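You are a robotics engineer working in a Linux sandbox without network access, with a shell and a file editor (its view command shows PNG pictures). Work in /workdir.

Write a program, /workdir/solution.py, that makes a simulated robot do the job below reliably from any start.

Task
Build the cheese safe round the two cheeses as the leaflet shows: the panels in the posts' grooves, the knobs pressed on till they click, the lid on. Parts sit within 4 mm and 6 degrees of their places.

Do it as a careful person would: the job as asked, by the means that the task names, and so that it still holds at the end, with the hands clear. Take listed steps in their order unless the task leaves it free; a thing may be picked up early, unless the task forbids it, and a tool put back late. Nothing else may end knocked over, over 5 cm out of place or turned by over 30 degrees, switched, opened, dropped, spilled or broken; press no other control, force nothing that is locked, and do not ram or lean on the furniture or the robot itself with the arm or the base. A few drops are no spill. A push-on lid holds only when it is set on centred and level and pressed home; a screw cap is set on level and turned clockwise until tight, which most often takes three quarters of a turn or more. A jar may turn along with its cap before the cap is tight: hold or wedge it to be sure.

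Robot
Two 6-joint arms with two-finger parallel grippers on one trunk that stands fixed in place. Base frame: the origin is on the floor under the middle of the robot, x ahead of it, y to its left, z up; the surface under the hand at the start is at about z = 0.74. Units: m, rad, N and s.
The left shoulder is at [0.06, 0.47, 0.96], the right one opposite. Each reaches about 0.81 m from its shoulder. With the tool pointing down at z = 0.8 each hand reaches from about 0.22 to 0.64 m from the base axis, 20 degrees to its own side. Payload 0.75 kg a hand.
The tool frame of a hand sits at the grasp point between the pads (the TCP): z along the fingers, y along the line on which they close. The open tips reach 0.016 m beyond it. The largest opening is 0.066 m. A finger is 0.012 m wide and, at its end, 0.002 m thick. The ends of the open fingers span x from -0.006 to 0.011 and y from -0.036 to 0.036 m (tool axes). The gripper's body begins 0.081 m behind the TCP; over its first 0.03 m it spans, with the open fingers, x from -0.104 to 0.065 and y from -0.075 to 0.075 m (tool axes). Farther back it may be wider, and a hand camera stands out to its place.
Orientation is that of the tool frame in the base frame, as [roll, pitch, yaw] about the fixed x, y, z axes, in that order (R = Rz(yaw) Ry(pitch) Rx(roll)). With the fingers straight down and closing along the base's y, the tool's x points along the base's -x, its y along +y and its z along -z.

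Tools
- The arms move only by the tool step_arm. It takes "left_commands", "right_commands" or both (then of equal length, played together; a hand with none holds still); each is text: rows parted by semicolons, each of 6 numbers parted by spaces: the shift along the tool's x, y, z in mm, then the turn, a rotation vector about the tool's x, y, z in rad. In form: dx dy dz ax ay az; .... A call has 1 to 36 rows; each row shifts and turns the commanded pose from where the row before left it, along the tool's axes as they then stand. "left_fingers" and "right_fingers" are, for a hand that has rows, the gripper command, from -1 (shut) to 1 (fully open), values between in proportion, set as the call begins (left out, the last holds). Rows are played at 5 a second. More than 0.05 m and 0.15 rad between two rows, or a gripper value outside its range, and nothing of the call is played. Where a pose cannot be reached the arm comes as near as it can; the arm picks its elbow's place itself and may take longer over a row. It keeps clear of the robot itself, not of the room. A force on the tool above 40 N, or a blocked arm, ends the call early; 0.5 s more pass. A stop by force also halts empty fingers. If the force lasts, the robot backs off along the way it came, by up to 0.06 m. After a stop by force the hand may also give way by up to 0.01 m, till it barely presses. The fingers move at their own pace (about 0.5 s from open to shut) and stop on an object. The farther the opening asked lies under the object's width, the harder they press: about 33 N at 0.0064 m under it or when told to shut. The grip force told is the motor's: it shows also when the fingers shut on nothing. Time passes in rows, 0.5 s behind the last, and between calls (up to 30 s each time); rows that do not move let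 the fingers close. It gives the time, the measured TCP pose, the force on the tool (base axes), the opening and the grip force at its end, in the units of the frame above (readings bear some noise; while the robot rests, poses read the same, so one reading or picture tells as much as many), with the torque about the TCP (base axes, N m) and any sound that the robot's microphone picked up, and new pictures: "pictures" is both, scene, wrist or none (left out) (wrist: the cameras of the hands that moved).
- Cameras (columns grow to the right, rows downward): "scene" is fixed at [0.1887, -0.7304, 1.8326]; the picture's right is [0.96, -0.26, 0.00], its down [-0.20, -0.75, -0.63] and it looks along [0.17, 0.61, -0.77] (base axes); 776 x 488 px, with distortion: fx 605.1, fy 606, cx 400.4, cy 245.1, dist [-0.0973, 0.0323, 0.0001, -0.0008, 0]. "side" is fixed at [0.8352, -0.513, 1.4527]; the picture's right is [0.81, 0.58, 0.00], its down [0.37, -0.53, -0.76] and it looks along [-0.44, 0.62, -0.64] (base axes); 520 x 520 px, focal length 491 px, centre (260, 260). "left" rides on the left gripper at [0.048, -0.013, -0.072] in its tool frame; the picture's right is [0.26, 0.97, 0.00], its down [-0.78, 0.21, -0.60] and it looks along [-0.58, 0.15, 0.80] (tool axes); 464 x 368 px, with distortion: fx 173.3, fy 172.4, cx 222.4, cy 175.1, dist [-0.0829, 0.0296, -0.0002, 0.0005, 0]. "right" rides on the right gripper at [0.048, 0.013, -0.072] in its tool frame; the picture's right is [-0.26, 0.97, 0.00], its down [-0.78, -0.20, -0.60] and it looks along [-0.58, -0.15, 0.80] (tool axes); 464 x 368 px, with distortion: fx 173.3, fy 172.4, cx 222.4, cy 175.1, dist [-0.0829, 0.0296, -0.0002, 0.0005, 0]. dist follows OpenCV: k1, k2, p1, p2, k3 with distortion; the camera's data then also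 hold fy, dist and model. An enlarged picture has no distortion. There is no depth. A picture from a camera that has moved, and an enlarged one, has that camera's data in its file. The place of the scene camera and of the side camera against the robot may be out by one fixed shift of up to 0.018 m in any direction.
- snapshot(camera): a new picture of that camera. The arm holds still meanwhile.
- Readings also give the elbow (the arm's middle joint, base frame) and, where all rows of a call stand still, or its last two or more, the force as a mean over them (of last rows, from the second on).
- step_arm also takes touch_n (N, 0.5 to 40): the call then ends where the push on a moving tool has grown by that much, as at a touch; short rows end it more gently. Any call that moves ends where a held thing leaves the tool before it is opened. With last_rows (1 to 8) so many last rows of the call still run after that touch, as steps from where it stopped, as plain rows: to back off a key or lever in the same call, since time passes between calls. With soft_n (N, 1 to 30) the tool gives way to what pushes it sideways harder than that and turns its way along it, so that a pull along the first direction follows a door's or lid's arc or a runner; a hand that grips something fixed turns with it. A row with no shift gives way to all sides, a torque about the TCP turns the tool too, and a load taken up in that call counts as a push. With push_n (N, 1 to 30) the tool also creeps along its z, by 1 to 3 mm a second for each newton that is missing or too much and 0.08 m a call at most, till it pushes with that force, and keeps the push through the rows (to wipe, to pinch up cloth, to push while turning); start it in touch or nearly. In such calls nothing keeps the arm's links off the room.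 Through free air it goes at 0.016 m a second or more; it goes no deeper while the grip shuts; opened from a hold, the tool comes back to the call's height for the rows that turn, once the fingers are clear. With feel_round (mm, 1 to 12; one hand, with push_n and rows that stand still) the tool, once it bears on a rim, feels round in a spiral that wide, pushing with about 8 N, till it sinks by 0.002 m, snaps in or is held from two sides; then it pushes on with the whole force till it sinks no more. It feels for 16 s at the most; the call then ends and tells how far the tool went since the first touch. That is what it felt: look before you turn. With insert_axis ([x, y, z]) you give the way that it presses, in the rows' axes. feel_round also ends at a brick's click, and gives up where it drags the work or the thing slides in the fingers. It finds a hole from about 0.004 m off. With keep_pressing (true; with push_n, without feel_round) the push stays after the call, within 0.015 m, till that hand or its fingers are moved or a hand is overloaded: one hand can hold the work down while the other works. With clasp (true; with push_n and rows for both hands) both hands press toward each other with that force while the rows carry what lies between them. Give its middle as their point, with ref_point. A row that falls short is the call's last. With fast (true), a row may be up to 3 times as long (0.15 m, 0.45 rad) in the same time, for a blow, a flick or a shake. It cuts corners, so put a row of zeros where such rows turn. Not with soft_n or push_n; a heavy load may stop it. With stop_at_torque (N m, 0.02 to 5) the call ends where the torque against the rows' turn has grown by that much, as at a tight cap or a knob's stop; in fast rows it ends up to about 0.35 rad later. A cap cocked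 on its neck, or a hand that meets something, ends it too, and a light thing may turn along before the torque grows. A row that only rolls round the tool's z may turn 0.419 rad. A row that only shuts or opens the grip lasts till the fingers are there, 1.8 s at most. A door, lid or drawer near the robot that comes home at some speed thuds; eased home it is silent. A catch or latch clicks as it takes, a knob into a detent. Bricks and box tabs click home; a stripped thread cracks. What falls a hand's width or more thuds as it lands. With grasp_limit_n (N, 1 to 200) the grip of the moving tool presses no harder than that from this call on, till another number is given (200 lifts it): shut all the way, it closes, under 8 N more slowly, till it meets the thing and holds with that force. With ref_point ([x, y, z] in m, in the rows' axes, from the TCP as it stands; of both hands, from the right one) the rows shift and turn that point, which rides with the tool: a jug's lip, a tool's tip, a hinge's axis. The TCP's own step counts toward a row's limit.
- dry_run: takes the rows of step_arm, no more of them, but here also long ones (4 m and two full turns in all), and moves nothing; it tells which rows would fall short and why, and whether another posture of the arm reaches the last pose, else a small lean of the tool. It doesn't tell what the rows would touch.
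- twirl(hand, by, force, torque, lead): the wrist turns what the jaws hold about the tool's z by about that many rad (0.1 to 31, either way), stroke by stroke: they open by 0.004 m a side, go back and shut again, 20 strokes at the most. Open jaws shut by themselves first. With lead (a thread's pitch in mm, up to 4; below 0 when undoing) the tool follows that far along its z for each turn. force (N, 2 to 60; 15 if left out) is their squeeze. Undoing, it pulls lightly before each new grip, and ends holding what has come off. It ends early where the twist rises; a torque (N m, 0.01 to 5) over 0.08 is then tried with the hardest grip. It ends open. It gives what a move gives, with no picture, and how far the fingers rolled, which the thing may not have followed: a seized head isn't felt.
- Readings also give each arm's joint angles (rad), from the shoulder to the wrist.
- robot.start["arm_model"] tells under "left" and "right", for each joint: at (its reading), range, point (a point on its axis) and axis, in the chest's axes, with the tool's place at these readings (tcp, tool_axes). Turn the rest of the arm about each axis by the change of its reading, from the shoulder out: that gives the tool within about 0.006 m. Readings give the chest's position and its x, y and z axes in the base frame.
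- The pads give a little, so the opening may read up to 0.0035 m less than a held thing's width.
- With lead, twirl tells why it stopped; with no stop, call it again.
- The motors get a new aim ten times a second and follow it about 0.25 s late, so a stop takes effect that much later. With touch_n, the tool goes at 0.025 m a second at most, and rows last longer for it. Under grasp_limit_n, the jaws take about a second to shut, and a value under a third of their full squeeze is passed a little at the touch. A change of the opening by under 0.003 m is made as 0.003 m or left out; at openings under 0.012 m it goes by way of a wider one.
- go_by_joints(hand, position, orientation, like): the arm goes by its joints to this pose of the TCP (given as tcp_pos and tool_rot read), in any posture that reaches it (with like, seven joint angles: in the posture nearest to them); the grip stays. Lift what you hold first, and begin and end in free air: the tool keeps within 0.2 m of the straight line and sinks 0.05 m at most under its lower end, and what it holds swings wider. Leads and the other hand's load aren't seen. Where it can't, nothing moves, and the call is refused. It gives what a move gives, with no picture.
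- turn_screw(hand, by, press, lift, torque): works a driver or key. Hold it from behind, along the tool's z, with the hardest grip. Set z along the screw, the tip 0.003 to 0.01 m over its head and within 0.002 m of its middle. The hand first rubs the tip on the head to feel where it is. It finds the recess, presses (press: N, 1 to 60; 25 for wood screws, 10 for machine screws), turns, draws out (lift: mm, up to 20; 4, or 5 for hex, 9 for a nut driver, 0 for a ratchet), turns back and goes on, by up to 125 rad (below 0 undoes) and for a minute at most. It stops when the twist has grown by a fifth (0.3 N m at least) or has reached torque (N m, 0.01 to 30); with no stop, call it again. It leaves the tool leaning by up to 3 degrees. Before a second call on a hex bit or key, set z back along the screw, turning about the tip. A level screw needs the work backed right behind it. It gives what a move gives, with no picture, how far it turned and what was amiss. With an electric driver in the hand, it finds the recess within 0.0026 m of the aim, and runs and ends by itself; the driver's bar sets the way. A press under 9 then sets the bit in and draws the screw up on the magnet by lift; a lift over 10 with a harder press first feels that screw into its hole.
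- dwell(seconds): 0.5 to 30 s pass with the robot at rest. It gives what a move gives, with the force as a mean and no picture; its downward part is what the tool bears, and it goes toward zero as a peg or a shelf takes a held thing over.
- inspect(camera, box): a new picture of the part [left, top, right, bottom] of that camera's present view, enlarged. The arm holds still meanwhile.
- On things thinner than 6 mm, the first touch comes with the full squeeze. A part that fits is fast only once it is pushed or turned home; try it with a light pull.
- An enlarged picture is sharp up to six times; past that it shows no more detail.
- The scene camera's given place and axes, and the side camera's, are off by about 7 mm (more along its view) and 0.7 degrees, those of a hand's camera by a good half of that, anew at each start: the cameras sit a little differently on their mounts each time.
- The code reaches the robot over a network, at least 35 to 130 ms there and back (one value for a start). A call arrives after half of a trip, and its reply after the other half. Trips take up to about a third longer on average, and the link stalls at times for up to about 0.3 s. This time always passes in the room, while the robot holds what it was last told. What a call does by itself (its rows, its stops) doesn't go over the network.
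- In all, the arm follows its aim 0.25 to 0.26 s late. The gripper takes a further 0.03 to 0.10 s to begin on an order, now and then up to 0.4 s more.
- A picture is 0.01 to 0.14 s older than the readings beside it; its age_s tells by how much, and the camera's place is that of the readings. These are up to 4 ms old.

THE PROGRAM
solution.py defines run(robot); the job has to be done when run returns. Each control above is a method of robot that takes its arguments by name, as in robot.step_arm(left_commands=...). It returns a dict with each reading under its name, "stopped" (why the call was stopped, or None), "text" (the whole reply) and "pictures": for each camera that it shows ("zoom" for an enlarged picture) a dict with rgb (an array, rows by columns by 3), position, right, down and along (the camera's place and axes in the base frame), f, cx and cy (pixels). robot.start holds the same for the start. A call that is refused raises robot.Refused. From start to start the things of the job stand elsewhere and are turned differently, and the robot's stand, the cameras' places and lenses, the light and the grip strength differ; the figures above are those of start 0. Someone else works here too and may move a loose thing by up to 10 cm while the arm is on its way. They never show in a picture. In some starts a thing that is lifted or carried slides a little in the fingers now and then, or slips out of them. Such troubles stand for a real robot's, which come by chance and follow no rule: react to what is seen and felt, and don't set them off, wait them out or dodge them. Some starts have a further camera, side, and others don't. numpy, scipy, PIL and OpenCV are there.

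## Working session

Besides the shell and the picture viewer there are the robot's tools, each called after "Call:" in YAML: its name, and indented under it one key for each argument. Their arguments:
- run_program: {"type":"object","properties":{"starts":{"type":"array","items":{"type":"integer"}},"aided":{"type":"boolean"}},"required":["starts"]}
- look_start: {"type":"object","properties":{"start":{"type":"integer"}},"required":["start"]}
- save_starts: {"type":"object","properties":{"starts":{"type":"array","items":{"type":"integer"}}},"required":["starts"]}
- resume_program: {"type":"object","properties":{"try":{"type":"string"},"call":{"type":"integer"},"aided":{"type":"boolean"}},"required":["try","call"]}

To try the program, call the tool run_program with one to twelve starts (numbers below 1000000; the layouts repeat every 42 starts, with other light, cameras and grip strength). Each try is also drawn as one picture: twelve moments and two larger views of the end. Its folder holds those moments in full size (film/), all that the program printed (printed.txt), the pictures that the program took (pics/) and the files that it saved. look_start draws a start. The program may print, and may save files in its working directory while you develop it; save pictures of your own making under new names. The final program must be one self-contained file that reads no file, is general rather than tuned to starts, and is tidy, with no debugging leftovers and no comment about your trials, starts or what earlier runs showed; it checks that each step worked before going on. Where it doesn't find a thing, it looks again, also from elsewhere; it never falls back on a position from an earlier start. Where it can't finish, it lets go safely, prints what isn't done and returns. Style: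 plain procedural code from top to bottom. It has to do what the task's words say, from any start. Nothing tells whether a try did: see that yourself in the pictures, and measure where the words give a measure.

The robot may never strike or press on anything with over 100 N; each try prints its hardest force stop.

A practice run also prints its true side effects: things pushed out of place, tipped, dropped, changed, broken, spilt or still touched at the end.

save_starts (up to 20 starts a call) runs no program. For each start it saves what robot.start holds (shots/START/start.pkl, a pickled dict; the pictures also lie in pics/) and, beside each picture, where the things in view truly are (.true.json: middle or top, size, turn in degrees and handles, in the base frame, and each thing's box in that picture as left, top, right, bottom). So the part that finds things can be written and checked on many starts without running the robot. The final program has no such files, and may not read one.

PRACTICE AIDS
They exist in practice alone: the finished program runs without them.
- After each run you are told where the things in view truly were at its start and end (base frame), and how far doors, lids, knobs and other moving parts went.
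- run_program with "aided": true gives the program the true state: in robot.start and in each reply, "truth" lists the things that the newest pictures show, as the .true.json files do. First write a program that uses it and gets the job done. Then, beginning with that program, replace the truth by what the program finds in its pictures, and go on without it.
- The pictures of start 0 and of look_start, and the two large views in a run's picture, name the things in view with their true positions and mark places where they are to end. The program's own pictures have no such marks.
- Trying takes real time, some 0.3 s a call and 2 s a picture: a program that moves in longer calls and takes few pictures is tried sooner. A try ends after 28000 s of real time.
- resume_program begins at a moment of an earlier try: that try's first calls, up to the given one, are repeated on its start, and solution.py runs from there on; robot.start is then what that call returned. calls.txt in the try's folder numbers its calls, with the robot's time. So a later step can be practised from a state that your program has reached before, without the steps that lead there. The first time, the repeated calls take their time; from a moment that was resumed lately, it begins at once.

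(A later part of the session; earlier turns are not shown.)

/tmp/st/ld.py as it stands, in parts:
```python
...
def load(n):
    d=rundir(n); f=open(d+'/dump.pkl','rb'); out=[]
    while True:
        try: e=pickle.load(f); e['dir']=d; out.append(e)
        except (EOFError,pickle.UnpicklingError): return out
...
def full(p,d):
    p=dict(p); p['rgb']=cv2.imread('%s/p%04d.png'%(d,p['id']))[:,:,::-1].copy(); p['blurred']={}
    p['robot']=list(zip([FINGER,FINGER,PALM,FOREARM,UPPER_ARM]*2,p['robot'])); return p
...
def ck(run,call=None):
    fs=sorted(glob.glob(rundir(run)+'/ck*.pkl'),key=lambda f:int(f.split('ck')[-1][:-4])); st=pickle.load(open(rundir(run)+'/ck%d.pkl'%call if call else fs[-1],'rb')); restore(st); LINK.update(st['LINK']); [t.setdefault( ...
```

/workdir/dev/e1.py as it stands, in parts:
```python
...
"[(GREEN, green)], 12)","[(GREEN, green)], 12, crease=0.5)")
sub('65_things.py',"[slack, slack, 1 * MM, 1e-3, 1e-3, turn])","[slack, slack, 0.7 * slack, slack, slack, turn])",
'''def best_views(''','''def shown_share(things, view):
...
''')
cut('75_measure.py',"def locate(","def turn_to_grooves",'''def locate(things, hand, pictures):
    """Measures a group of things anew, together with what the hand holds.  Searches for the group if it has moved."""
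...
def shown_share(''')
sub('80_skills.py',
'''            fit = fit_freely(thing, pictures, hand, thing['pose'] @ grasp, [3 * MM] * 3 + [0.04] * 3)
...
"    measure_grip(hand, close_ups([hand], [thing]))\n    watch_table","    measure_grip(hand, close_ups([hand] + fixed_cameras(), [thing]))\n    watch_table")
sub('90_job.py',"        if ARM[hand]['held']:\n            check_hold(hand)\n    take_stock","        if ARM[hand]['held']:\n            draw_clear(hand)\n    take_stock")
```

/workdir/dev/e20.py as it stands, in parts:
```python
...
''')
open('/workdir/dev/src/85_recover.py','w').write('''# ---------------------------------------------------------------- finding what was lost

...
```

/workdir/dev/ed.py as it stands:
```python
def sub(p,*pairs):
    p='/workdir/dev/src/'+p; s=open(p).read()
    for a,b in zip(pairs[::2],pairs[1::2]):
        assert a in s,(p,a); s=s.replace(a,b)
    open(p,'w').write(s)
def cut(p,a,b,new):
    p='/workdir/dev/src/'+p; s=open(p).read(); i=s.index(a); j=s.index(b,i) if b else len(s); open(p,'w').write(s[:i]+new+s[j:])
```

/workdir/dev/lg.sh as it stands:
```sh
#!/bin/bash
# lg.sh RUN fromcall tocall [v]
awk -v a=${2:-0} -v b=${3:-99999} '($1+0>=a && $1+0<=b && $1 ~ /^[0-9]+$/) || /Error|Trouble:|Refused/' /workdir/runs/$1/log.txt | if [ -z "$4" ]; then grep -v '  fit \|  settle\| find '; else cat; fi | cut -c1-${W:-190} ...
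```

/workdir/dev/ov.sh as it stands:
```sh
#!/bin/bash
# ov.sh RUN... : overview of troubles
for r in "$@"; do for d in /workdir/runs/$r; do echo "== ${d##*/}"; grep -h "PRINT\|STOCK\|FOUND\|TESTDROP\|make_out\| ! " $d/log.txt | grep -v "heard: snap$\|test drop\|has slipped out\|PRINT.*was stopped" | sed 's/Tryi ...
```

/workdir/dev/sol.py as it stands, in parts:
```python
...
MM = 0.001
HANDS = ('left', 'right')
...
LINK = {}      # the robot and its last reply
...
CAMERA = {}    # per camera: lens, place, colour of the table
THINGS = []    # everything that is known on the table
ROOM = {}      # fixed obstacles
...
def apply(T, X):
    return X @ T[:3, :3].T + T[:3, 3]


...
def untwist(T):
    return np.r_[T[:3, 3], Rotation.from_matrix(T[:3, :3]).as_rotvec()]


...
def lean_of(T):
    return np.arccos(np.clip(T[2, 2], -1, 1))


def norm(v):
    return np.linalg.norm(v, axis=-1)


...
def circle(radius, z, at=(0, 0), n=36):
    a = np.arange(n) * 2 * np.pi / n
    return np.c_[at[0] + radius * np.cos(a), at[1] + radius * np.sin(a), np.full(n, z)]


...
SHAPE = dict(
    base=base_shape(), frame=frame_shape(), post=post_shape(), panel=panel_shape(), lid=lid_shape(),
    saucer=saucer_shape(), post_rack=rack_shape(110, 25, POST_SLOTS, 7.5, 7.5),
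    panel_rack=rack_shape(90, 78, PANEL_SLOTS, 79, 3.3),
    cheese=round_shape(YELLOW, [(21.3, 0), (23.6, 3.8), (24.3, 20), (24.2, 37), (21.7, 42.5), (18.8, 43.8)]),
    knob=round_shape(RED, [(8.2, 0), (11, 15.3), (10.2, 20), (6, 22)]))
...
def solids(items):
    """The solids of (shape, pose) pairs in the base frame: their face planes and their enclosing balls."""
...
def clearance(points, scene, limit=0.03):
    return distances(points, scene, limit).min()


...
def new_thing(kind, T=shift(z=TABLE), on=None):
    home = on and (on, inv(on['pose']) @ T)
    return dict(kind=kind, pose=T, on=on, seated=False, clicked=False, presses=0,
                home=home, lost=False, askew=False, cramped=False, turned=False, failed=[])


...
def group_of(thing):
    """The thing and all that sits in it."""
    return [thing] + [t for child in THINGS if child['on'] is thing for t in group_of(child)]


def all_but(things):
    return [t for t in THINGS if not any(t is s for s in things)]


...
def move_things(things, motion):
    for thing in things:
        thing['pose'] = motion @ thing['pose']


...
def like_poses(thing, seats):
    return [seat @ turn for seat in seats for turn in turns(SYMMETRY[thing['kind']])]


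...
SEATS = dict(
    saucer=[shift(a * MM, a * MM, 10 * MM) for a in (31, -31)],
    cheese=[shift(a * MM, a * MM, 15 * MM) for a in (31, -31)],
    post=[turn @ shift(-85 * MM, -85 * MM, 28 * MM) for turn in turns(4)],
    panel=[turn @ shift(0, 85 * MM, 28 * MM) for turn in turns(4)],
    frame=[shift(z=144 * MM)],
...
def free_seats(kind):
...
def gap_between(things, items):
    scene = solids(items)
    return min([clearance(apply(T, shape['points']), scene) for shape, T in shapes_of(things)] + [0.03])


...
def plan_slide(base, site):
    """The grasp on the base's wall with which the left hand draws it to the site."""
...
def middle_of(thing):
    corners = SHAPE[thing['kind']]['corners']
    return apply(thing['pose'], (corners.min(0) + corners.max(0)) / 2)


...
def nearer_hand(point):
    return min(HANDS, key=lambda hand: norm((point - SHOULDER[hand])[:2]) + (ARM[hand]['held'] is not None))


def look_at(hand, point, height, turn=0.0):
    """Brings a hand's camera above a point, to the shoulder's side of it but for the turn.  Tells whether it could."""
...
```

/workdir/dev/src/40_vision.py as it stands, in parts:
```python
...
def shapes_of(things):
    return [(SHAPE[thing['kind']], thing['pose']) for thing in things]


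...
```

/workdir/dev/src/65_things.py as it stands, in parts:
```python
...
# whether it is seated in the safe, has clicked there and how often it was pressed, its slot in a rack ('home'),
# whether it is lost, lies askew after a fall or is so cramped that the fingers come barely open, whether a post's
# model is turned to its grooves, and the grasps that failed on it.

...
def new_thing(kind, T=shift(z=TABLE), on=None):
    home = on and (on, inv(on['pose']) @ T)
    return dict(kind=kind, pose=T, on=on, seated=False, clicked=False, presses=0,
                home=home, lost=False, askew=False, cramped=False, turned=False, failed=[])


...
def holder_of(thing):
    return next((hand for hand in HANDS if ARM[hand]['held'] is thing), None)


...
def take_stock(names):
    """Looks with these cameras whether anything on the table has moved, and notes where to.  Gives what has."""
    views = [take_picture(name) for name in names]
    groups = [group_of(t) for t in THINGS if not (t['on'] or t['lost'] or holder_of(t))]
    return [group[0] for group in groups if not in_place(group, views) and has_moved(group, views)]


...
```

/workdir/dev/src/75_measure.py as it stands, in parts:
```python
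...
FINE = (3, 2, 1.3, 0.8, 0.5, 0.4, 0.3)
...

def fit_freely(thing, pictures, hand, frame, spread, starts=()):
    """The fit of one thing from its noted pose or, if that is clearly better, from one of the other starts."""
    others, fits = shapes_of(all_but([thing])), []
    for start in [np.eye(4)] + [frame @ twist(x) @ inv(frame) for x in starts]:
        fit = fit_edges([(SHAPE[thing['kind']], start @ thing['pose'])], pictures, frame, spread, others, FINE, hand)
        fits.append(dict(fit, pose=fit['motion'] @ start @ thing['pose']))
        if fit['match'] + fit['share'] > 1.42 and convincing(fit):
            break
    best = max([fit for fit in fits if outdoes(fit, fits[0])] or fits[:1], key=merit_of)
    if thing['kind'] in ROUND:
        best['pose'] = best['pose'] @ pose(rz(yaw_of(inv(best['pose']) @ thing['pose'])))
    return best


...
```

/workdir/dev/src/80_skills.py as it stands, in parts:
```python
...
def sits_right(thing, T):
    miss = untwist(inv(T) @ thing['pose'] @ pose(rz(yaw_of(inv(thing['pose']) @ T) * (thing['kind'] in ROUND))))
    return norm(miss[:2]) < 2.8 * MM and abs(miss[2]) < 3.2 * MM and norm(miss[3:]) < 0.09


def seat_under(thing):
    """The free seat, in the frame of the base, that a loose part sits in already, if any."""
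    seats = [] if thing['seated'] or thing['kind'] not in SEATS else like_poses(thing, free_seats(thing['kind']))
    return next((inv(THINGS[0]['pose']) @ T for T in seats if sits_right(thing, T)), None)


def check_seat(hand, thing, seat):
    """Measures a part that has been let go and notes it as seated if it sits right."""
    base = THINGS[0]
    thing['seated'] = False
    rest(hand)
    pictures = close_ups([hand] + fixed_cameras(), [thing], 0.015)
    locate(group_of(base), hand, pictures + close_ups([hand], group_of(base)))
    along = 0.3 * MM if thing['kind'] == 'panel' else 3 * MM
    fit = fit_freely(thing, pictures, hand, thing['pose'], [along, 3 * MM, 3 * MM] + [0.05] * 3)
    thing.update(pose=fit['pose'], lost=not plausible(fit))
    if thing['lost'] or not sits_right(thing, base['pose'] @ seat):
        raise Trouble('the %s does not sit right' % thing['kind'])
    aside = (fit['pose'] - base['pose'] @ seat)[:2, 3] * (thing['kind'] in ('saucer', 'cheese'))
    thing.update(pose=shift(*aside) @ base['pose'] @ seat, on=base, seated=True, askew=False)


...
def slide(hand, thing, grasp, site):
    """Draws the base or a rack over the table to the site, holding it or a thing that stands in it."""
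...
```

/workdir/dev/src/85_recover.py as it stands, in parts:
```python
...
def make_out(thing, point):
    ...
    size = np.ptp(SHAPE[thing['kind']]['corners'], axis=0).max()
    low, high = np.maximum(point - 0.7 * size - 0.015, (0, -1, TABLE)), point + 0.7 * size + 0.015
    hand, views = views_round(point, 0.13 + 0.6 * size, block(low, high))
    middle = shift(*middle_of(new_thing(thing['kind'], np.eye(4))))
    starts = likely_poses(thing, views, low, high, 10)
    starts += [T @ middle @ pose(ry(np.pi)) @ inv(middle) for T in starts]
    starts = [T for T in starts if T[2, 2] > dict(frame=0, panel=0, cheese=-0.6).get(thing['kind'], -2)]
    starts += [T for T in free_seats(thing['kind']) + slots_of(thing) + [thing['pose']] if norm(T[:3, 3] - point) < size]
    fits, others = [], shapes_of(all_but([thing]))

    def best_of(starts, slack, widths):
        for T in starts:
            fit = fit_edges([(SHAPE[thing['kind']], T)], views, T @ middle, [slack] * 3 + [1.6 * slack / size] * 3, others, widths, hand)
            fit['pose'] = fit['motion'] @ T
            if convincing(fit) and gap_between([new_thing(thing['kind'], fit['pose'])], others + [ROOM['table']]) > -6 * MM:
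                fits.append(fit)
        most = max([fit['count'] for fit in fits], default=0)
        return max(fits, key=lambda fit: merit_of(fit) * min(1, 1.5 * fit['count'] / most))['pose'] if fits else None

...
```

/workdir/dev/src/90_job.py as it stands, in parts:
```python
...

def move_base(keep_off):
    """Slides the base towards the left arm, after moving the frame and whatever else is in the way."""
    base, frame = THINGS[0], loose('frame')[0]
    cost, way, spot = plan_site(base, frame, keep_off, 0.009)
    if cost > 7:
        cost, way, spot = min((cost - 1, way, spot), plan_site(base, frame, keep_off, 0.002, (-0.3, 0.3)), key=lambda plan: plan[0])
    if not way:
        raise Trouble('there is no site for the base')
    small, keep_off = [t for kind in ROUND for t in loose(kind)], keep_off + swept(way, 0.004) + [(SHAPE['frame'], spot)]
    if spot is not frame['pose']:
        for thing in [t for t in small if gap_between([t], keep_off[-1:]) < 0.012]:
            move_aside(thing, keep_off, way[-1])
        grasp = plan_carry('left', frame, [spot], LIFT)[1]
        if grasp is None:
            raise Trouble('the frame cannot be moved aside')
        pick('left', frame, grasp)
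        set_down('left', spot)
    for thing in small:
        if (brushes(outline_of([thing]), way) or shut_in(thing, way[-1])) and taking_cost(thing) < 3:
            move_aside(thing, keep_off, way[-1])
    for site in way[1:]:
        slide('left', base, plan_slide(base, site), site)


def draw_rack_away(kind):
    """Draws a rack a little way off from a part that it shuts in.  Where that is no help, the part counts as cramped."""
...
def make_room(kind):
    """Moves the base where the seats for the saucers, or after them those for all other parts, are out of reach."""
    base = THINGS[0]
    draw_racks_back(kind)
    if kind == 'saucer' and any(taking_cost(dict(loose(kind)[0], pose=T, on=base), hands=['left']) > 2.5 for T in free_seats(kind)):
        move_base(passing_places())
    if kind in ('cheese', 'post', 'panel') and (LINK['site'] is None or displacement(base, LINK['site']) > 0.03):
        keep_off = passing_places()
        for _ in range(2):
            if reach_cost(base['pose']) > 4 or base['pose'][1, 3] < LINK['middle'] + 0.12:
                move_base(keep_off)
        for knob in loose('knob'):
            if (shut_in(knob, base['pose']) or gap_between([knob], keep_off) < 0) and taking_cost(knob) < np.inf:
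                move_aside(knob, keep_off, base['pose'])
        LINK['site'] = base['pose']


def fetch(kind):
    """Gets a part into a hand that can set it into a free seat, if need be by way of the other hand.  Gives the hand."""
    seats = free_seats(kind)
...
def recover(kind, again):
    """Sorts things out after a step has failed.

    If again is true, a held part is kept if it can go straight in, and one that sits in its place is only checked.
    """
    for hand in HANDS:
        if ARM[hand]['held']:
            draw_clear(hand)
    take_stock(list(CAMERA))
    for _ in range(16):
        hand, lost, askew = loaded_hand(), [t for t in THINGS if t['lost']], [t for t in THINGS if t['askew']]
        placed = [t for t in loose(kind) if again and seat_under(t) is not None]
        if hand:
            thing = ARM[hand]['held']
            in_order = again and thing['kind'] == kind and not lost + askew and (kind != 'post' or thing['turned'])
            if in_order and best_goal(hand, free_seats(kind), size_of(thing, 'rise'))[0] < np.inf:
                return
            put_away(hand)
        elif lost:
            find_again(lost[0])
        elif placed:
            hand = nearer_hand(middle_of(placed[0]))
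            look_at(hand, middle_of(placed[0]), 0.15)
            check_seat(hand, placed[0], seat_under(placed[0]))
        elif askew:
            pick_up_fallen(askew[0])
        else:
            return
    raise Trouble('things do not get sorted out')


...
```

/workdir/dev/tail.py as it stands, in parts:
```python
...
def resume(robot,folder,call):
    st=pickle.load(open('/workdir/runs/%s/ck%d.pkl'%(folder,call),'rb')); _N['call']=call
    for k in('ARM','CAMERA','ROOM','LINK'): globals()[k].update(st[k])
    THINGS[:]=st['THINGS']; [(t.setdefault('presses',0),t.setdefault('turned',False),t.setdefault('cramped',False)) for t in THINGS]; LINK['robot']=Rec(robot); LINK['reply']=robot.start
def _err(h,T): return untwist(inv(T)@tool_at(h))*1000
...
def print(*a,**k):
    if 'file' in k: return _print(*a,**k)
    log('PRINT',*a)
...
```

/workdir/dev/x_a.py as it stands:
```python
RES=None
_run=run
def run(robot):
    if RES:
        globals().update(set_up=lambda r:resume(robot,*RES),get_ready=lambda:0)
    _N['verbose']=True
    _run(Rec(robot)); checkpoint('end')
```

```bash
cd /workdir; sed -i 's/if (k==l) next; l=k; print}/print}/' dev/ov.sh; grep -n "saucer" runs/033_start229/log.txt | grep -v "find \|====" | awk '$2>200' | cut -d: -f2- | sed 's/  */ /g' | cut -c1-130 | tail -42; grep "seated cheese" runs/033_start229/log.txt; cd dev; sed -n '/^def gap_between/,/^def /p' src/*.py; cat > /tmp/g.py <<'EOF'
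import sys; sys.path.insert(0,'/workdir/dev')
from ld import *
for c in (None,894):
    ck('033_start230',c)
    print([(t['kind'],round(1000*gap_between([t],shapes_of(all_but([t]))),1)) for t in THINGS if t['on']])
EOF
python /tmp/g.py
```

```text
 206 330 fit saucer 1 [204, 205, 206] m0.79 s0.82 c0.89 n499 [-0.1 0. -0.1 -2. 1.4 -6.5]
 207 330 fit saucer 1 [204, 205, 206, 207] m0.80 s0.82 c0.87 n650 [-0.1 -0.1 0.4 -3.6 5.6 -2.6]
 222 343 fit saucer 1 [219, 220, 221] m0.79 s0.78 c0.88 n646 [ 1. -0.3 0.7 0.1 -8.7 12.1]
 222 343 seated saucer [ 1. -0.3 -0. 0. 0. -0. ]
 559  778   seated cheese [-0.9  0.4 -0.  -0.  -0.   0. ]
 946 1206   seated cheese [ 0.6  0.3 -0.  -0.  -0.   0. ]
def gap_between(things, items):
    scene = solids(items)
    return min([clearance(apply(T, shape['points']), scene) for shape, T in shapes_of(things)] + [0.03])


def reach_cost(site):
[('frame', np.float64(-0.0)), ('lid', np.float64(1.5)), ('panel', np.float64(0.2)), ('panel', np.float64(0.2)), ('panel', np.float64(0.2)), ('panel', np.float64(0.2)), ('post', np.float64(-11.0)), ('post', np.float64(-11.0)), ('post', np.float64(-11.0)), ('post', np.float64(-11.0)), ('saucer', np.float64(-0.0)), ('saucer', np.float64(0.0)), ('cheese', np.float64(1.0)), ('cheese', np.float64(1.0)), ('knob', np.float64(-0.0)), ('knob', np.float64(0.0)), ('knob', np.float64(-0.1)), ('knob', np.float64(-0.0))]
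[('panel', np.float64(0.2)), ('panel', np.float64(0.2)), ('panel', np.float64(0.2)), ('post', np.float64(-11.0)), ('post', np.float64(-11.0)), ('post', np.float64(-11.0)), ('post', np.float64(-11.0)), ('saucer', np.float64(-0.0)), ('saucer', np.float64(0.0)), ('cheese', np.float64(1.0)), ('cheese', np.float64(1.0))]
```

```bash
cd /workdir; W=140 bash dev/lg.sh 033_start229 140 625 | grep -v "settle\|grip moved\|find \|====="; W=140 bash dev/lg.sh 033_start229 899 947 | grep -v "settle\|grip moved\|find \|====="; cd dev; sed -n '/^def base_shape/,/^def /p;/^def saucer_shape/,/^def /p' src/20_shapes.py; sed -n '/^SEATS/,/^$/p' src/*.py
```

```text
 141 259 set_into left
 164 284 lower 0.0 [-0.4 0.1 0.5 -0.6 -4.5 0.3] F [-13.3 13.9 4.8]
 172 289 seated saucer [-0.2 1.5 0. -0. -0. -0. ]
 172 289 approach left saucer [398.6 433.7 736.2] tilt 22
 185 305 lower 0.0 [ 0.3 -1. -0.8 3.2 3.9 -0.6] F [ 1.5 -0.7 4. ]
 188 309 closed 3.0 28.6
 193 311 set_into left
 214 339 lower 0.0 [-0. -0.5 -0.4 1.8 1.9 -2.7] F [-11.6 9.8 3.3]
 222 343 seated saucer [ 1. -0.3 -0. 0. 0. -0. ]
 222 343 approach left frame [569.2 240.5 740.3] tilt 0
 234 386 lower 0.0 [-1.2 -0.1 -0.9 0.4 -5.4 -0.4] F [ 3. -0.9 3.4]
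 237 390 closed 29.3 29.1
 242 392 set_down left [380. 480. 740.]
 254 412 lower 0.0 [ 0.7 -0.2 -0.1 1.5 -0.2 -2.3] F [-0.9 1.3 4.1]
 259 417 approach left base [549.1 1.7 739.7] tilt 15
 272 432 lower 0.0 [-2.3 -0. -3. 4.8 -5.8 -4.7] F [-9.9 9.4 4.3]
 277 437 closed 22.7 29.0
 286 456 slid [ -2.3 2.3 -0. -0.5 0.2 -12.1]
 286 456 approach left frame [379.8 480.6 739.5] tilt 0
 299 475 lower 0.0 [-0.1 -1.1 1.3 5. 1.4 -0.4] F [-1.5 -0.4 4.2]
 302 478 closed 29.3 29.0
 307 481 set_down left [520. 40. 740.]
 319 502 lower 0.0 [-0.8 -0.5 -0.9 -0.2 -2.6 -0.1] F [-10.7 9.2 3.6]
 324 507 approach left base [573.6 317. 740. ] tilt 0
 339 520 lower 0.0 [ 0.9 1. 1.6 -5.5 4.1 -2.3] F [-3.3 -0.3 4.1]
 342 523 closed 22.7 28.8
 350 533 slid [-1.1 0.5 0.1 -0.7 0.4 -5. ]
 350 533 approach left knob [401. -70.2 739.9] tilt 30
 366 554 lower 0.0 [-0.1 1. -0.4 -1.1 -0.4 4.1] F [-10.6 14.2 4.7]
 370 558 closed 20.3 29.3
 375 561 set_down left [488. 188. 740.]
 386 574 lower 0.0 [ 0.2 0.3 -0.7 -3.4 3.9 -0.9] F [-9.9 3.6 6.2]
 391 579 approach left knob [353.9 22. 739.8] tilt 0
 403 596 lower 0.0 [ 1.1 -0.6 1.2 3.4 5.7 1.9] F [-1.3 1.2 4. ]
 406 599 closed 20.6 29.1
 411 602 set_down left [548. 212. 740.]
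 422 613 lower 0.0 [ 0.4 -0.3 -0.2 0.1 3.7 3.3] F [-13.9 7.8 3.1]
 427 618 approach left knob [351.8 -72.7 739.9] tilt 15
 441 635 lower 0.0 [ 0.8 -0.8 0.3 0.4 6.5 -0.4] F [-8. 14.8 5.2]
 446 640 closed 20.6 29.0
 451 643 set_down left [368. 56. 740.]
 462 654 lower 0.0 [ 1.3 1.5 -0. -4.8 3.7 1.9] F [-6.9 9.5 3.9]
 469 673 approach right cheese [ 471.3 -472.6 740.2] tilt 0
 485 690 lower 0.0 [ 0.6 0.9 0. -0.7 1.8 -2.5] F [2. 0.5 3.7]
 489 694 closed 46.7 28.6
 494 697 set_down right [380. -40. 740.]
 506 718 lower 0.0 [ 0.8 -0.2 -1.3 -1. 1.1 4.6] F [-7.7 -9.4 6.3]
 513 733 approach left cheese [379.6 -41.3 741.5] tilt 15
 526 750 lower 0.0 [ 1.3 0.5 0.9 0.8 4.7 -2.6] F [-8.4 13.4 3.3]
 530 754 closed 47.4 29.3
 535 757 set_into left
 551 774 lower 0.0 [-0.3 -0.1 -1. -1.9 0.7 -2.4] F [-1.2 -0.9 4.6]
 559 778 seated cheese [-0.9 0.4 -0. -0. -0. 0. ]
 560 788 approach right cheese [ 589.3 -431.1 740.3] tilt 0
 573 803 lower 0.0 [ 0.4 -0.2 -0.2 2.4 2.7 3.5] F [0.2 0.3 3.2]
 575 805 closed 47.2 28.4
 580 808 set_down right [380. -40. 740.]
 592 828 lower 0.0 [-0.7 1. -1.3 -0.7 0.1 4.5] F [1.8 1.7 4.2]
 599 843 approach left cheese [379.2 -39.3 741.6] tilt 15
 612 860 lower 0.0 [-0. 0.6 -0.1 -1.4 -4.9 0.9] F [-7.7 12.3 4.5]
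 614 862 closed 46.7 28.8
 619 864 set_into left
 899 1164 approach left cheese [576.7 259.4 741.4] tilt 0
 911 1174 lower 0.0 [-0.3 0. 0.4 -2.1 0.2 3.3] F [ 2.6 -1.3 3.3]
 913 1176 closed 46.7 28.8
 918 1179 set_into left
 938 1200 lower 0.0 [-1.8 -0.1 -2.3 -0.1 -9.4 -2.3] F [-9.5 1.9 5.6]
 946 1206 seated cheese [ 0.6 0.3 -0. -0. -0. 0. ]
def base_shape():
    wall = lambda z: np.concatenate(fourfold([[(76.7, -69.7, z), (76.7, 69.7, z), (69.7, 69.7, z)]]))
    wood = [loft([square(100.1, 1), square(100.1, 27.8)]), loft([wall(27.8), wall(10)], 1)]
    wood += fourfold([loft([square(9, 27.8, (85, 85)), square(7.4, 26, (85, 85))], 1)[:4]])
    rings = [lathe([(35.2, 10.2), (35.2, 13.3), (31.9, 13.3), (31.9, 10.2)], (a, a), -1, -1) for a in (31, -31)]
    hulls = [block((-100, -100, 0), (100, 100, 10))]
    hulls += fourfold([block((76.5, -70, 0), (100, 70, 28)), block((69.5, 69.5, 0), (100, 100, 28))])
    return make_shape(hulls, [(WOOD, e) for e in wood] + [(GREEN, e) for e in rings], 14, GREEN)


def frame_shape():
def saucer_shape():
    rim = [(33 + 1.9 * np.cos(a), 18.4 + 1.9 * np.sin(a)) for a in np.radians(np.arange(-15, 166, 30))]
    profile = [(29.7, 0), (29.7, 4)] + rim + [(27, 4.5)]
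    wall = [(29.5, 0), (34.8, 19.5), (31.4, 19.5), (26, 0)]
    hulls = [np.array([(r * np.cos(a), r * np.sin(a), z) for r, z in wall for a in (k * np.pi / 8, (k + 1) * np.pi / 8)])
             for k in range(16)]
    return make_shape(hulls + drums([(30, 0), (30, 4)]), [(RED, lathe(profile))])


def round_shape(tint, profile):
SEATS = dict(
    saucer=[shift(a * MM, a * MM, 10 * MM) for a in (31, -31)],
    cheese=[shift(a * MM, a * MM, 15 * MM) for a in (31, -31)],
    post=[turn @ shift(-85 * MM, -85 * MM, 28 * MM) for turn in turns(4)],
    panel=[turn @ shift(0, 85 * MM, 28 * MM) for turn in turns(4)],
    frame=[shift(z=144 * MM)],
    knob=[turn @ shift(85 * MM, 85 * MM, 156 * MM) for turn in turns(4)],
    lid=[shift(z=148 * MM)])
PASSING_PLACE = make_shape(drums([(52, 0), (52, 20)]), gap=50)
WHOLE_SAFE = make_shape([block((-100, -100, 0), (100, 100, 178))], gap=50)
```

```bash
cd /workdir/dev; cat > t76.py <<'EOF'
# free fits of seated things of a kind whenever the base was located
from ld import *
run,kind=sys.argv[1:3]; a,b=map(int,sys.argv[3:5])
D=load(run); ck(run); TH={e['pic']['id']:e['things'] for e in D if e['tag']=='pic' and e['pic']}; seen=set()
ST=[(x*MM,y*MM,2*MM,-y/50,x/50,0) for x,y in((4,0),(-4,0),(0,4),(0,-4))]
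for e in D:
    if e['tag']=='fit' and e['gauge'] in HANDS and e['items'][0][0]=='base' and tuple(e['widths'])==FINE and e['call'] not in seen and a<=e['call']<=b:
        seen.add(e['call']); P=[full(p,e['dir']) for p in e['pics']]; THINGS[:]=TH[e['pics'][-1]['id']]; G=group_of(THINGS[0])
        move_things(G,e['res']['motion']@e['items'][0][1]@inv(G[0]['pose'])); s='%d %d'%(e['call'],len(P))
        for t in G:
            if t['kind']==kind:
                f=fit_freely(t,P,e['gauge'],t['pose'],[3*MM]*3+[0.05]*3,ST); seat=min((G[0]['pose']@T for T in SEATS[kind]),key=lambda T:norm((T-t['pose'])[:3,3]))
                s+=' | %s lean %3.0f m%.2f n%3d'%(np.round((inv(seat)@f['pose'])[:3,3]*1000,1),1000*lean_of(inv(seat)@f['pose']),f['match'],f['count'])
        print(s)
EOF
python t76.py 033_start229 saucer 170 1100
```

```text
172 4 | [1.5 0.5 1. ] lean   7 m0.81 n971
200 4 | [0.4 0.8 0.4] lean  49 m0.75 n501
207 4 | [ 2.4 -0.8  1.3] lean   3 m0.77 n650
222 4 | [ 1.9 -1.5  0.8] lean   6 m0.77 n679 | [2.  0.7 2.2] lean  12 m0.81 n831
267 2 | [ 0.5 -1.8 -0.3] lean  14 m0.82 n108 | [ 0.  -0.2  0.3] lean  57 m0.83 n358
270 1 | [ 0.3 -2.5 -0.4] lean  28 m0.82 n 32 | [ 0.  -0.7 -0.7] lean  58 m0.83 n164
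286 3 | [-0.1  2.6  0.9] lean   9 m0.82 n329 | [-4.  -1.5  2.3] lean  51 m0.74 n394
332 2 | [-0.7  0.  -2. ] lean  36 m0.79 n109 | [-6.2 -1.5 -1.3] lean 152 m0.71 n351
337 1 | [1.4 0.8 0.1] lean  26 m0.75 n 33 | [-3.8 -1.6  3.2] lean  34 m0.73 n151
350 3 | [-0.7  1.9  0.2] lean   3 m0.83 n272 | [-4.4 -2.   1.3] lean  75 m0.71 n379
541 4 | [-0.5  1.8  1.4] lean  29 m0.84 n664 | [-4.9 -1.9  2.8] lean  56 m0.88 n420
547 4 | [-0.3  2.3  0.1] lean   7 m0.82 n648 | [-5.3 -1.7  4. ] lean  77 m0.90 n384
559 4 | [-0.4  2.7  0.7] lean   1 m0.79 n781 | [-5.4 -1.7  3.6] lean  65 m0.88 n494
625 4 | [-0.9  0.8  0. ] lean  12 m0.81 n371 | [-2.9 -1.7  0.2] lean  38 m0.64 n627
636 4 | [0.5 1.  1.3] lean  28 m0.79 n179 | [-3.8 -0.9  0.6] lean  17 m0.69 n576
650 4 | [0.5 1.  1.5] lean  27 m0.79 n182 | [-3.5 -0.4  0.5] lean  20 m0.70 n575
667 4 | [0.8 0.8 1.3] lean  27 m0.78 n183 | [-3.7 -1.4  1.1] lean  46 m0.74 n634
685 4 | [-0.9  0.4 -0.3] lean  18 m0.81 n400 | [-3.5 -1.7  1.1] lean  39 m0.69 n734
691 4 | [-0.6  1.1  1.6] lean   3 m0.81 n225 | [-1.4 -1.3 -0.2] lean   8 m0.72 n742
705 4 | [-0.7  1.   1.9] lean   8 m0.80 n231 | [-2.2 -1.4  0.4] lean  19 m0.73 n726
719 4 | [-1.1  1.2  2. ] lean   7 m0.83 n234 | [-2.2 -1.5 -0. ] lean  16 m0.76 n711
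737 4 | [-0.4  1.7  1.6] lean  20 m0.75 n408 | [-1.9 -1.8  1.1] lean  42 m0.74 n852
744 4 | [-0.9  0.3  0.5] lean  22 m0.69 n252 | [-5.9 -0.4  4.8] lean 101 m0.83 n753
761 4 | [-0.7  0.2  0.4] lean  24 m0.70 n270 | [-5.5 -0.9  4.6] lean 101 m0.83 n751
774 4 | [-0.5  0.1  0.9] lean  25 m0.73 n322 | [-2.1 -1.1  1.3] lean  21 m0.73 n821
834 4 | [ 0.5  1.7 -0.2] lean  15 m0.80 n161 | [-3.6 -1.4  4.7] lean 117 m0.81 n557
840 4 | [1.  3.8 2.8] lean   9 m0.74 n305 | [-1.7 -0.2  2.3] lean  10 m0.80 n597
855 4 | [0.7 1.6 0.9] lean  30 m0.81 n285 | [-1.9 -0.7  2.2] lean  11 m0.81 n600
872 4 | [0.7 2.  1.4] lean  26 m0.78 n313 | [-0.3 -0.   1.1] lean  62 m0.79 n623
924 4 | [0.6 1.1 0.7] lean  30 m0.79 n211 | [-2.3 -2.7  5.4] lean 117 m0.86 n644
935 4 | [ 0.2 -0.1  0.2] lean  30 m0.79 n291 | [ 0.2 -0.2  2.1] lean  32 m0.84 n667
946 4 | [0.7 2.5 2. ] lean  20 m0.78 n376 | [ 0.1 -0.2  2.8] lean  28 m0.83 n951
989 4 | [1.4 0.5 0. ] lean   0 m0.00 n  0 | [0.9 0.8 1.8] lean  34 m0.76 n237
995 4 | [1.4 0.5 0. ] lean   0 m0.00 n  0 | [0.9 0.8 1.5] lean  24 m0.73 n253
1008 4 | [1.4 0.5 0. ] lean   0 m0.00 n  0 | [1.4 0.6 0.4] lean  32 m0.70 n417
1034 4 | [ 2.   1.6 -0.4] lean  14 m0.82 n158 | [-0.7  1.   2.2] lean  17 m0.81 n269
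1040 4 | [-0.3  0.7  2.1] lean  15 m0.79 n215 | [-0.7  1.1  1.9] lean  20 m0.80 n276
1054 4 | [-0.6  2.8  3.3] lean  17 m0.77 n365 | [-1.6  1.2  2.7] lean  22 m0.74 n271
1081 4 | [0.2 0.9 1.5] lean  24 m0.72 n145 | [0.7 0.1 0.5] lean  24 m0.80 n157
1090 4 | [0.3 0.9 1.3] lean  29 m0.73 n143 | [ 0.6 -0.   0.3] lean  21 m0.78 n155
```

```bash
cd /workdir/dev; sed -n '/^def loose/,/^def /p;/^def free_seats/,/^def /p' src/*.py; python - <<'EOF'
from ed import *
sub('85_recover.py',"""    fits, others = [], shapes_of(all_but([thing]))
""","""    fits, others, skin = [], shapes_of(all_but([thing])), SHAPE[thing['kind']]['points']
    scene, above_foot = solids(others + [ROOM['table']]), skin[skin[:, 2] > (18 * MM if thing['home'] else -1)]
""","gap_between([new_thing(thing['kind'], fit['pose'])], others + [ROOM['table']]) > -6 * MM","clearance(apply(fit['pose'], above_foot), scene) > -6 * MM")
sub('75_measure.py',"def fit_freely(thing, pictures, hand, frame, spread, starts=()):","def fit_freely(thing, pictures, hand, frame, spread, starts=(), enough=0.71):",
"if fit['match'] + fit['share'] > 1.42 and","if (fit['match'] + fit['share']) / 2 > enough and")
sub('80_skills.py',"""    fit = fit_freely(thing, pictures, hand, thing['pose'], [along, 3 * MM, 3 * MM] + [0.05] * 3)
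""","""    on_ring = [(x, y, 3 * MM, -15 * y, 15 * x, 0) for x, y, _ in circle(5, 0, n=6) * MM if thing['kind'] == 'saucer']
    fit = fit_freely(thing, pictures, hand, thing['pose'], [along, 3 * MM, 3 * MM] + [0.05] * 3, on_ring, 0.85)
""")
EOF
sed -i "s/s+=' | %s lean %3.0f m%.2f n%3d'%(/s+=' | %s lean %3.0f m%.2f n%3d'%(/; s/^        print(s)/        print(s,np.round((inv(seat)@f['pose'])[:2,2]*1000) if '|' in s else '')/" t76.py; python t76.py 033_start229 saucer 530 560
```

```text
def loose(kind):
    return [t for t in THINGS if t['kind'] == kind and not t['seated']]


def free_seats(kind):
def free_seats(kind):
    base = THINGS[0]
    taken = [t['pose'][:3, 3] for t in THINGS if t['kind'] == kind and t['seated']]
    seats = [T for T in (base['pose'] @ seat for seat in SEATS[kind]) if all(norm(T[:3, 3] - p) > 0.02 for p in taken)]
    if kind == 'cheese':
        saucers = [t['pose'][:3, 3] for t in THINGS if t['kind'] == 'saucer']
        seats = [shift(*min((p - T[:3, 3] for p in saucers), key=norm)[:2] / 2) @ T for T in seats]
    return seats


def slots_of(thing):
541 4 | [-0.5  1.8  1.4] lean  29 m0.84 n664 | [-4.9 -1.9  2.8] lean  56 m0.88 n420 [56. -5.]
547 4 | [-0.3  2.3  0.1] lean   7 m0.82 n648 | [-5.3 -1.7  4. ] lean  77 m0.90 n384 [76.  0.]
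559 4 | [-0.4  2.7  0.7] lean   1 m0.79 n781 | [-5.4 -1.7  3.6] lean  65 m0.88 n494 [64. -5.]
```

```bash
cd /workdir/dev; python - <<'EOF'
from ed import *
sub('80_skills.py',"-15 * y, 15 * x","15 * y, -15 * x")
sub('90_job.py',"""    for site in way[1:]:
        slide('left', base, plan_slide(base, site), site)
""","""    for site in way[1:]:
        for saucer in empty_saucers():
            saucer['shaken'] = True
        slide('left', base, plan_slide(base, site), site)
""",
"def move_base(keep_off):",'''def empty_saucers():
    filled = [t['pose'][:3, 3] for t in THINGS if t['kind'] == 'cheese' and not holder_of(t)]
    return [t for t in THINGS if t['kind'] == 'saucer' and t['seated'] and all(norm(t['pose'][:3, 3] - p) > 0.03 for p in filled)]


def look_over(thing):
    """Looks closely whether a part in the safe sits right."""
    seats = like_poses(thing, [THINGS[0]['pose'] @ seat for seat in SEATS[thing['kind']]])
    seat = min(seats, key=lambda T: norm(untwist(inv(T) @ thing['pose']) * np.repeat([1, 0.02], 3)))
    hand = nearer_hand(middle_of(thing))
    look_at(hand, middle_of(thing), 0.15)
    check_seat(hand, thing, inv(THINGS[0]['pose']) @ seat)


def move_base(keep_off):''',
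"""        LINK['site'] = base['pose']
""","""        LINK['site'] = base['pose']
    for saucer in empty_saucers():
        if saucer['shaken']:
            look_over(saucer)
""",
"""            hand = nearer_hand(middle_of(placed[0]))
            look_at(hand, middle_of(placed[0]), 0.15)
            check_seat(hand, placed[0], seat_under(placed[0]))
""","""            look_over(placed[0])
""",
"if again and seat_under(t) is not None]","if again and any(sits_right(t, T) for T in like_poses(t, free_seats(kind)))]",
"""    take_stock(list(CAMERA))
    for _ in range(16):""","""    take_stock(list(CAMERA))
    for saucer in empty_saucers():
        saucer['shaken'] |= not again
    for _ in range(16):""")
cut('80_skills.py','def seat_under','def check_seat','')
sub('80_skills.py',"on=base, seated=True, askew=False)","on=base, seated=True, askew=False, shaken=False)")
sub('65_things.py',"cramped=False, turned=False","cramped=False, shaken=False, turned=False",
"""# whether it is lost, lies askew after a fall or is so cramped that the fingers come barely open, whether a post's
# model is turned to its grooves, and the grasps that failed on it.""","""# whether it is lost, lies askew after a fall, may have been shaken out of its seat or is so cramped that the fingers
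# come barely open, whether a post's model is turned to its grooves, and the grasps that failed on it.""")
EOF
grep -n "seat_under" src/*.py; sed -n '/^def like_poses/,/^def /p' src/*.py; sed -i "s/for k in ('turned','cramped')/for k in ('turned','cramped','shaken')/" ld.py; sed -i "s/t.setdefault('cramped',False))/t.setdefault('cramped',False),t.setdefault('shaken',False))/" tail.py; cat src/87_right.py
```

```text
def like_poses(thing, seats):
    return [seat @ turn for seat in seats for turn in turns(SYMMETRY[thing['kind']])]


def best_grasp(thing, taking, start, leaving=None, seats=(), grasps=None):
# ---------------------------------------------------------------- setting upright what has fallen
# Knobs, cheeses and posts are turned over in steps, being laid down and taken anew.  Per kind: the heights on its
# axis (mm) at which it is taken for that, and the leans in which it can rest.  Panels and saucers change hands.

TURNED_OVER = dict(knob=((15, 12), (0, np.pi / 2, np.pi)), cheese=((22, 15, 29), (0, np.pi / 2, np.pi)),
                   post=((100, 62, 24), (0, np.pi / 2)))
PASSED_OVER = ('panel', 'saucer')


@functools.cache
def grasps_across(kind):
    """Grasps from any direction, with their costs.  They close along the thing's y or, if it is round, from end to end."""
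    spots = [(shift(z=z * MM), 0.1 * k) for k, z in enumerate(TURNED_OVER[kind][0])]
    spots += [(pose(rx(np.pi / 2), middle_of(new_thing(kind, np.eye(4)))), 1.0)] * (kind in ROUND)
    grasps = [(spot @ downward((0, 0, 0), yaw, tilt) @ shift(z=-back * MM) @ inv(PAD), 0.15 * back + cost)
              for spot, cost in spots for yaw in (0, np.pi) for back in (0, 5, 8)
              for tilt in np.radians(np.arange(-180, 180, 15 if kind == 'post' else 10))]
    return clear_of_thing(kind, grasps)


@functools.cache
def border_grasps():
    """Grasps all round a panel's border, with their costs."""
    flips = [shift(z=57.5 * MM) @ pose(R) for R in (np.eye(3), rx(np.pi), ry(np.pi), rz(np.pi))]
    grasps = [(flip @ shift(x * MM, 0, z * MM) @ downward((0, 0, 0), yaw, -tilt * np.cos(yaw)) @ inv(PAD), x / 200)
              for flip in flips for x, z in ((0, 48.5), (32, 48.5), (62, 46.5), (71, 50), (70, 25), (70, 0))
              for yaw in (0, np.pi) for tilt in np.radians(np.arange(-45, 136, 15))]
    return clear_of_thing('panel', grasps)


def fallen_grasps(thing):
    if upturned(thing):
        return [(turn @ pose(rx(np.pi), (0, 0, 5 * MM)) @ downward((0, 0, 0), 0, tilt) @ shift(z=-10 * MM) @ inv(PAD), 0)
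                for turn in turns(12) for tilt in (0, 0.35, 0.7, -0.35)]
    return border_grasps() if thing['kind'] == 'panel' else grasps_of(thing['kind'])


def resting_poses(hand, thing, leans):
    """Poses in which the thing rests in one of these leans, in open places of the table within the hand's reach."""
    others, shape, spots = shapes_of(all_but([thing])), SHAPE[thing['kind']], []
    free, room = table_spots(0.03, 0.015, others, 0.04)
    stretch = np.abs(norm((free - SHOULDER[hand])[:, :2]) - 0.45)
    for spot in free[np.argsort(np.maximum(stretch, 0.12) - 2 * room)]:
        spots += [spot] * (len(spots) < 7 and all(norm(spot - other) > 0.05 for other in spots))
    poses, scene = [], solids(others)
    for spot, turn, lean in itertools.product(spots, turns(12), leans):
        corners = apply(turn @ pose(ry(lean)), shape['corners'])
        poses.append(shift(*spot - (*corners.mean(0)[:2], corners[:, 2].min())) @ turn @ pose(ry(lean)))
    return [T for T in poses if clearance(apply(T, shape['points']), scene) > 0.012]


def ways_up(hand, thing):
    """What it costs to get a thing upright: from each of its resting poses, and from each grasp across it."""
    stance, slots, grasps = stance_of(hand, thing, LIFT), slots_of(thing), grasps_across(thing['kind'])
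    poses = slots + resting_poses(hand, thing, TURNED_OVER[thing['kind']][1])
    steps = np.reshape([stance(T @ grasp) + cost / 2 for T in poses for grasp, cost in grasps], (len(poses), len(grasps)))
    rest_cost = np.array([0 if k < len(slots) or not slots and T[2, 2] > 0.9 else np.inf for k, T in enumerate(poses)])
    for _ in range(4):
        grasp_cost = (steps + rest_cost[:, None]).min(0, initial=np.inf)
        rest_cost = np.minimum(rest_cost, 3 + (steps + grasp_cost).min(1))
    return list(zip(poses, rest_cost))[len(slots):], [(grasp, cost / 2 + more) for (grasp, cost), more in zip(grasps, grasp_cost)]


def upright_places(hand, thing):
    return slots_of(thing) or resting_poses(hand, thing, [0])[::12]


def plan_passing(giver, thing, grasps):
    """A handover, in any attitude, after which the other hand can set the thing upright."""
    places = upright_places(OTHER[giver], thing) + free_seats(thing['kind']) * (thing['kind'] == 'panel')
    random = np.random.default_rng(0)
    meetings = [pose(R, random.uniform((0.33, -0.15, 0.98), (0.45, 0.15, 1.08))) @ shift(*-middle_of(new_thing(thing['kind'], np.eye(4))))
                for R in Rotation.random(1200, random).as_matrix()]
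    return plan_handover(giver, thing, places, grasps, np.array(meetings))


def plan_righting(hand, thing, eased):
    """The cost of the cheapest grasp on a fallen thing from which it can be brought upright, and that grasp."""
    taking, T = stance_of(hand, thing, LIFT, eased=eased), thing['pose']
    if thing['kind'] in TURNED_OVER:
        rolls = sorted(turns(4 if thing['kind'] == 'post' else 36), key=lambda roll: abs((T @ roll)[2, 1]))
        rolls = rolls if abs(T[2, 2]) > 0.8 or thing['kind'] == 'post' else rolls[:14]
        reached = [roll @ grasp for roll in rolls for grasp, _ in grasps_across(thing['kind'])]
        if any(taking(T @ grasp) < np.inf for grasp in reached):
            grasps = [(roll @ grasp, cost + 3 * abs((T @ roll)[2, 1])) for grasp, cost in ways_up(hand, thing)[1] for roll in rolls]
            return best_grasp(thing, taking, T, grasps=grasps)
        return np.inf, None
    upright = slots_of(thing) or [shift(*middle_of(thing)[:2], TABLE) @ turn for turn in turns(4)]
    best = best_grasp(thing, taking, T, stance_of(hand, thing, LIFT, None if thing['home'] else []), upright, fallen_grasps(thing))
    if best[0] > 5 and thing['kind'] in PASSED_OVER:
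        grasps = sorted((best_grasp(thing, taking, T, grasps=[pair])[::-1] for pair in fallen_grasps(thing)), key=lambda pair: pair[1])
        cost, grasp = plan_passing(hand, thing, grasps[:24])[:2]
        best = min(best, (cost + 3, grasp), key=lambda plan: plan[0])
    return best


def pick_up_fallen(thing):
    for eased, cramped in ((False, False), (True, False), (True, True)):
        thing['cramped'] = cramped
        (_, grasp), hand = cheapest((plan_righting(hand, thing, eased), hand) for hand in HANDS)
        if grasp is not None:
            thing['turned'] = False
            return pick(hand, thing, grasp)
    raise Trouble('the fallen %s cannot be taken' % thing['kind'])


def standing_place(hand):
    """A pose nearby in which the held thing can be stood on the table with the present grip, or None."""
    thing = ARM[hand]['held']
    half, others = np.abs(SHAPE[thing['kind']]['corners'][:, :2]).max(), shapes_of(all_but([thing]))
    spots, room = table_spots(0.6 * half - 0.018, 0.012, others, half + 0.01)
    liking = norm(spots - thing['pose'][:3, 3]) + 8 * np.maximum(0, half + 0.04 - room)
    spots = spots[np.argsort(liking)[:300 if ARM[hand]['grip'][2, 2] < -0.5 else 0]]
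    for limit, spot, turn in itertools.product((3, 8), spots, (0, 0.2, -0.2, 0.4, -0.4) if half > 0.05 else (0,)):
        T = pose(rz(yaw_of(thing['pose']) + turn), spot)
        if gap_between([new_thing(thing['kind'], T)], others) > 8 * MM and table_goal(hand, T)[0] < limit:
            return T
    return None


def next_rest(hand):
    """The resting pose that the held thing can be laid in with the present grip and is soonest upright from, or None."""
    thing, grasp = ARM[hand]['held'], inv(ARM[hand]['grip'])
    roll = np.arctan2(grasp[0, 1], grasp[1, 1])
    roll = np.round(roll * 2 / np.pi) * np.pi / 2 if thing['kind'] == 'post' else roll
    rests, best = sorted(ways_up(hand, thing)[0], key=lambda rest: rest[1]), (np.inf, None)
    for eased, height, extra in ((False, 0, 0), (True, 3 * MM, 1.5), (True, 7 * MM, 4)):
        stance = stance_of(hand, thing, LIFT, eased=eased)
        for (T, cost), turn in itertools.product(rests, turns(2 if abs(grasp[2, 1]) < 0.7 else 24)):
            if cost + extra < best[0]:
                T = T @ pose(rz(roll)) @ turn
                best = min(best, (cost + extra + stance(shift(z=height) @ T @ grasp), T), key=lambda option: option[0])
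    return best[1]


def put_away(hand):
    """Sets the held thing into its rack or on the table.  If the grip does not allow that, the other hand takes it."""
    thing = ARM[hand]['held']
    if best_goal(hand, slots_of(thing), LIFT)[1] is not None:
        return set_into(hand, thing['home'][0], slots_of(thing), LIFT, 17 * MM)
    T = next_rest(hand) if thing['kind'] in TURNED_OVER else None
    if T is not None:
        return lay_down(hand, T)
    T = None if thing['home'] else standing_place(hand)
    if T is not None:
        return set_down(hand, T)
    _, _, second, meeting = plan_passing(hand, thing, [(inv(ARM[hand]['grip']), 0)] * (thing['kind'] in PASSED_OVER))
    if second is not None:
        return hand_over(hand, thing, second, meeting)
    for T in resting_poses(hand, thing, [0])[:1]:
        return lay_down(hand, shift(*(T[:3, 3] - middle_of(thing))) @ thing['pose'])
    raise Trouble('there is no room to set the %s down' % thing['kind'])
```

```bash
cd /workdir && python dev/build.py x_a.py
renice 19 -p $(pgrep -f "xargs -n 1") $(pgrep -f t69.py) >/dev/null; grep -c . dev/o69.txt; grep FAIL dev/o69.txt | cut -c1-400
```

```text
2900 lines
imports ok
8bash: renice: command not found
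```

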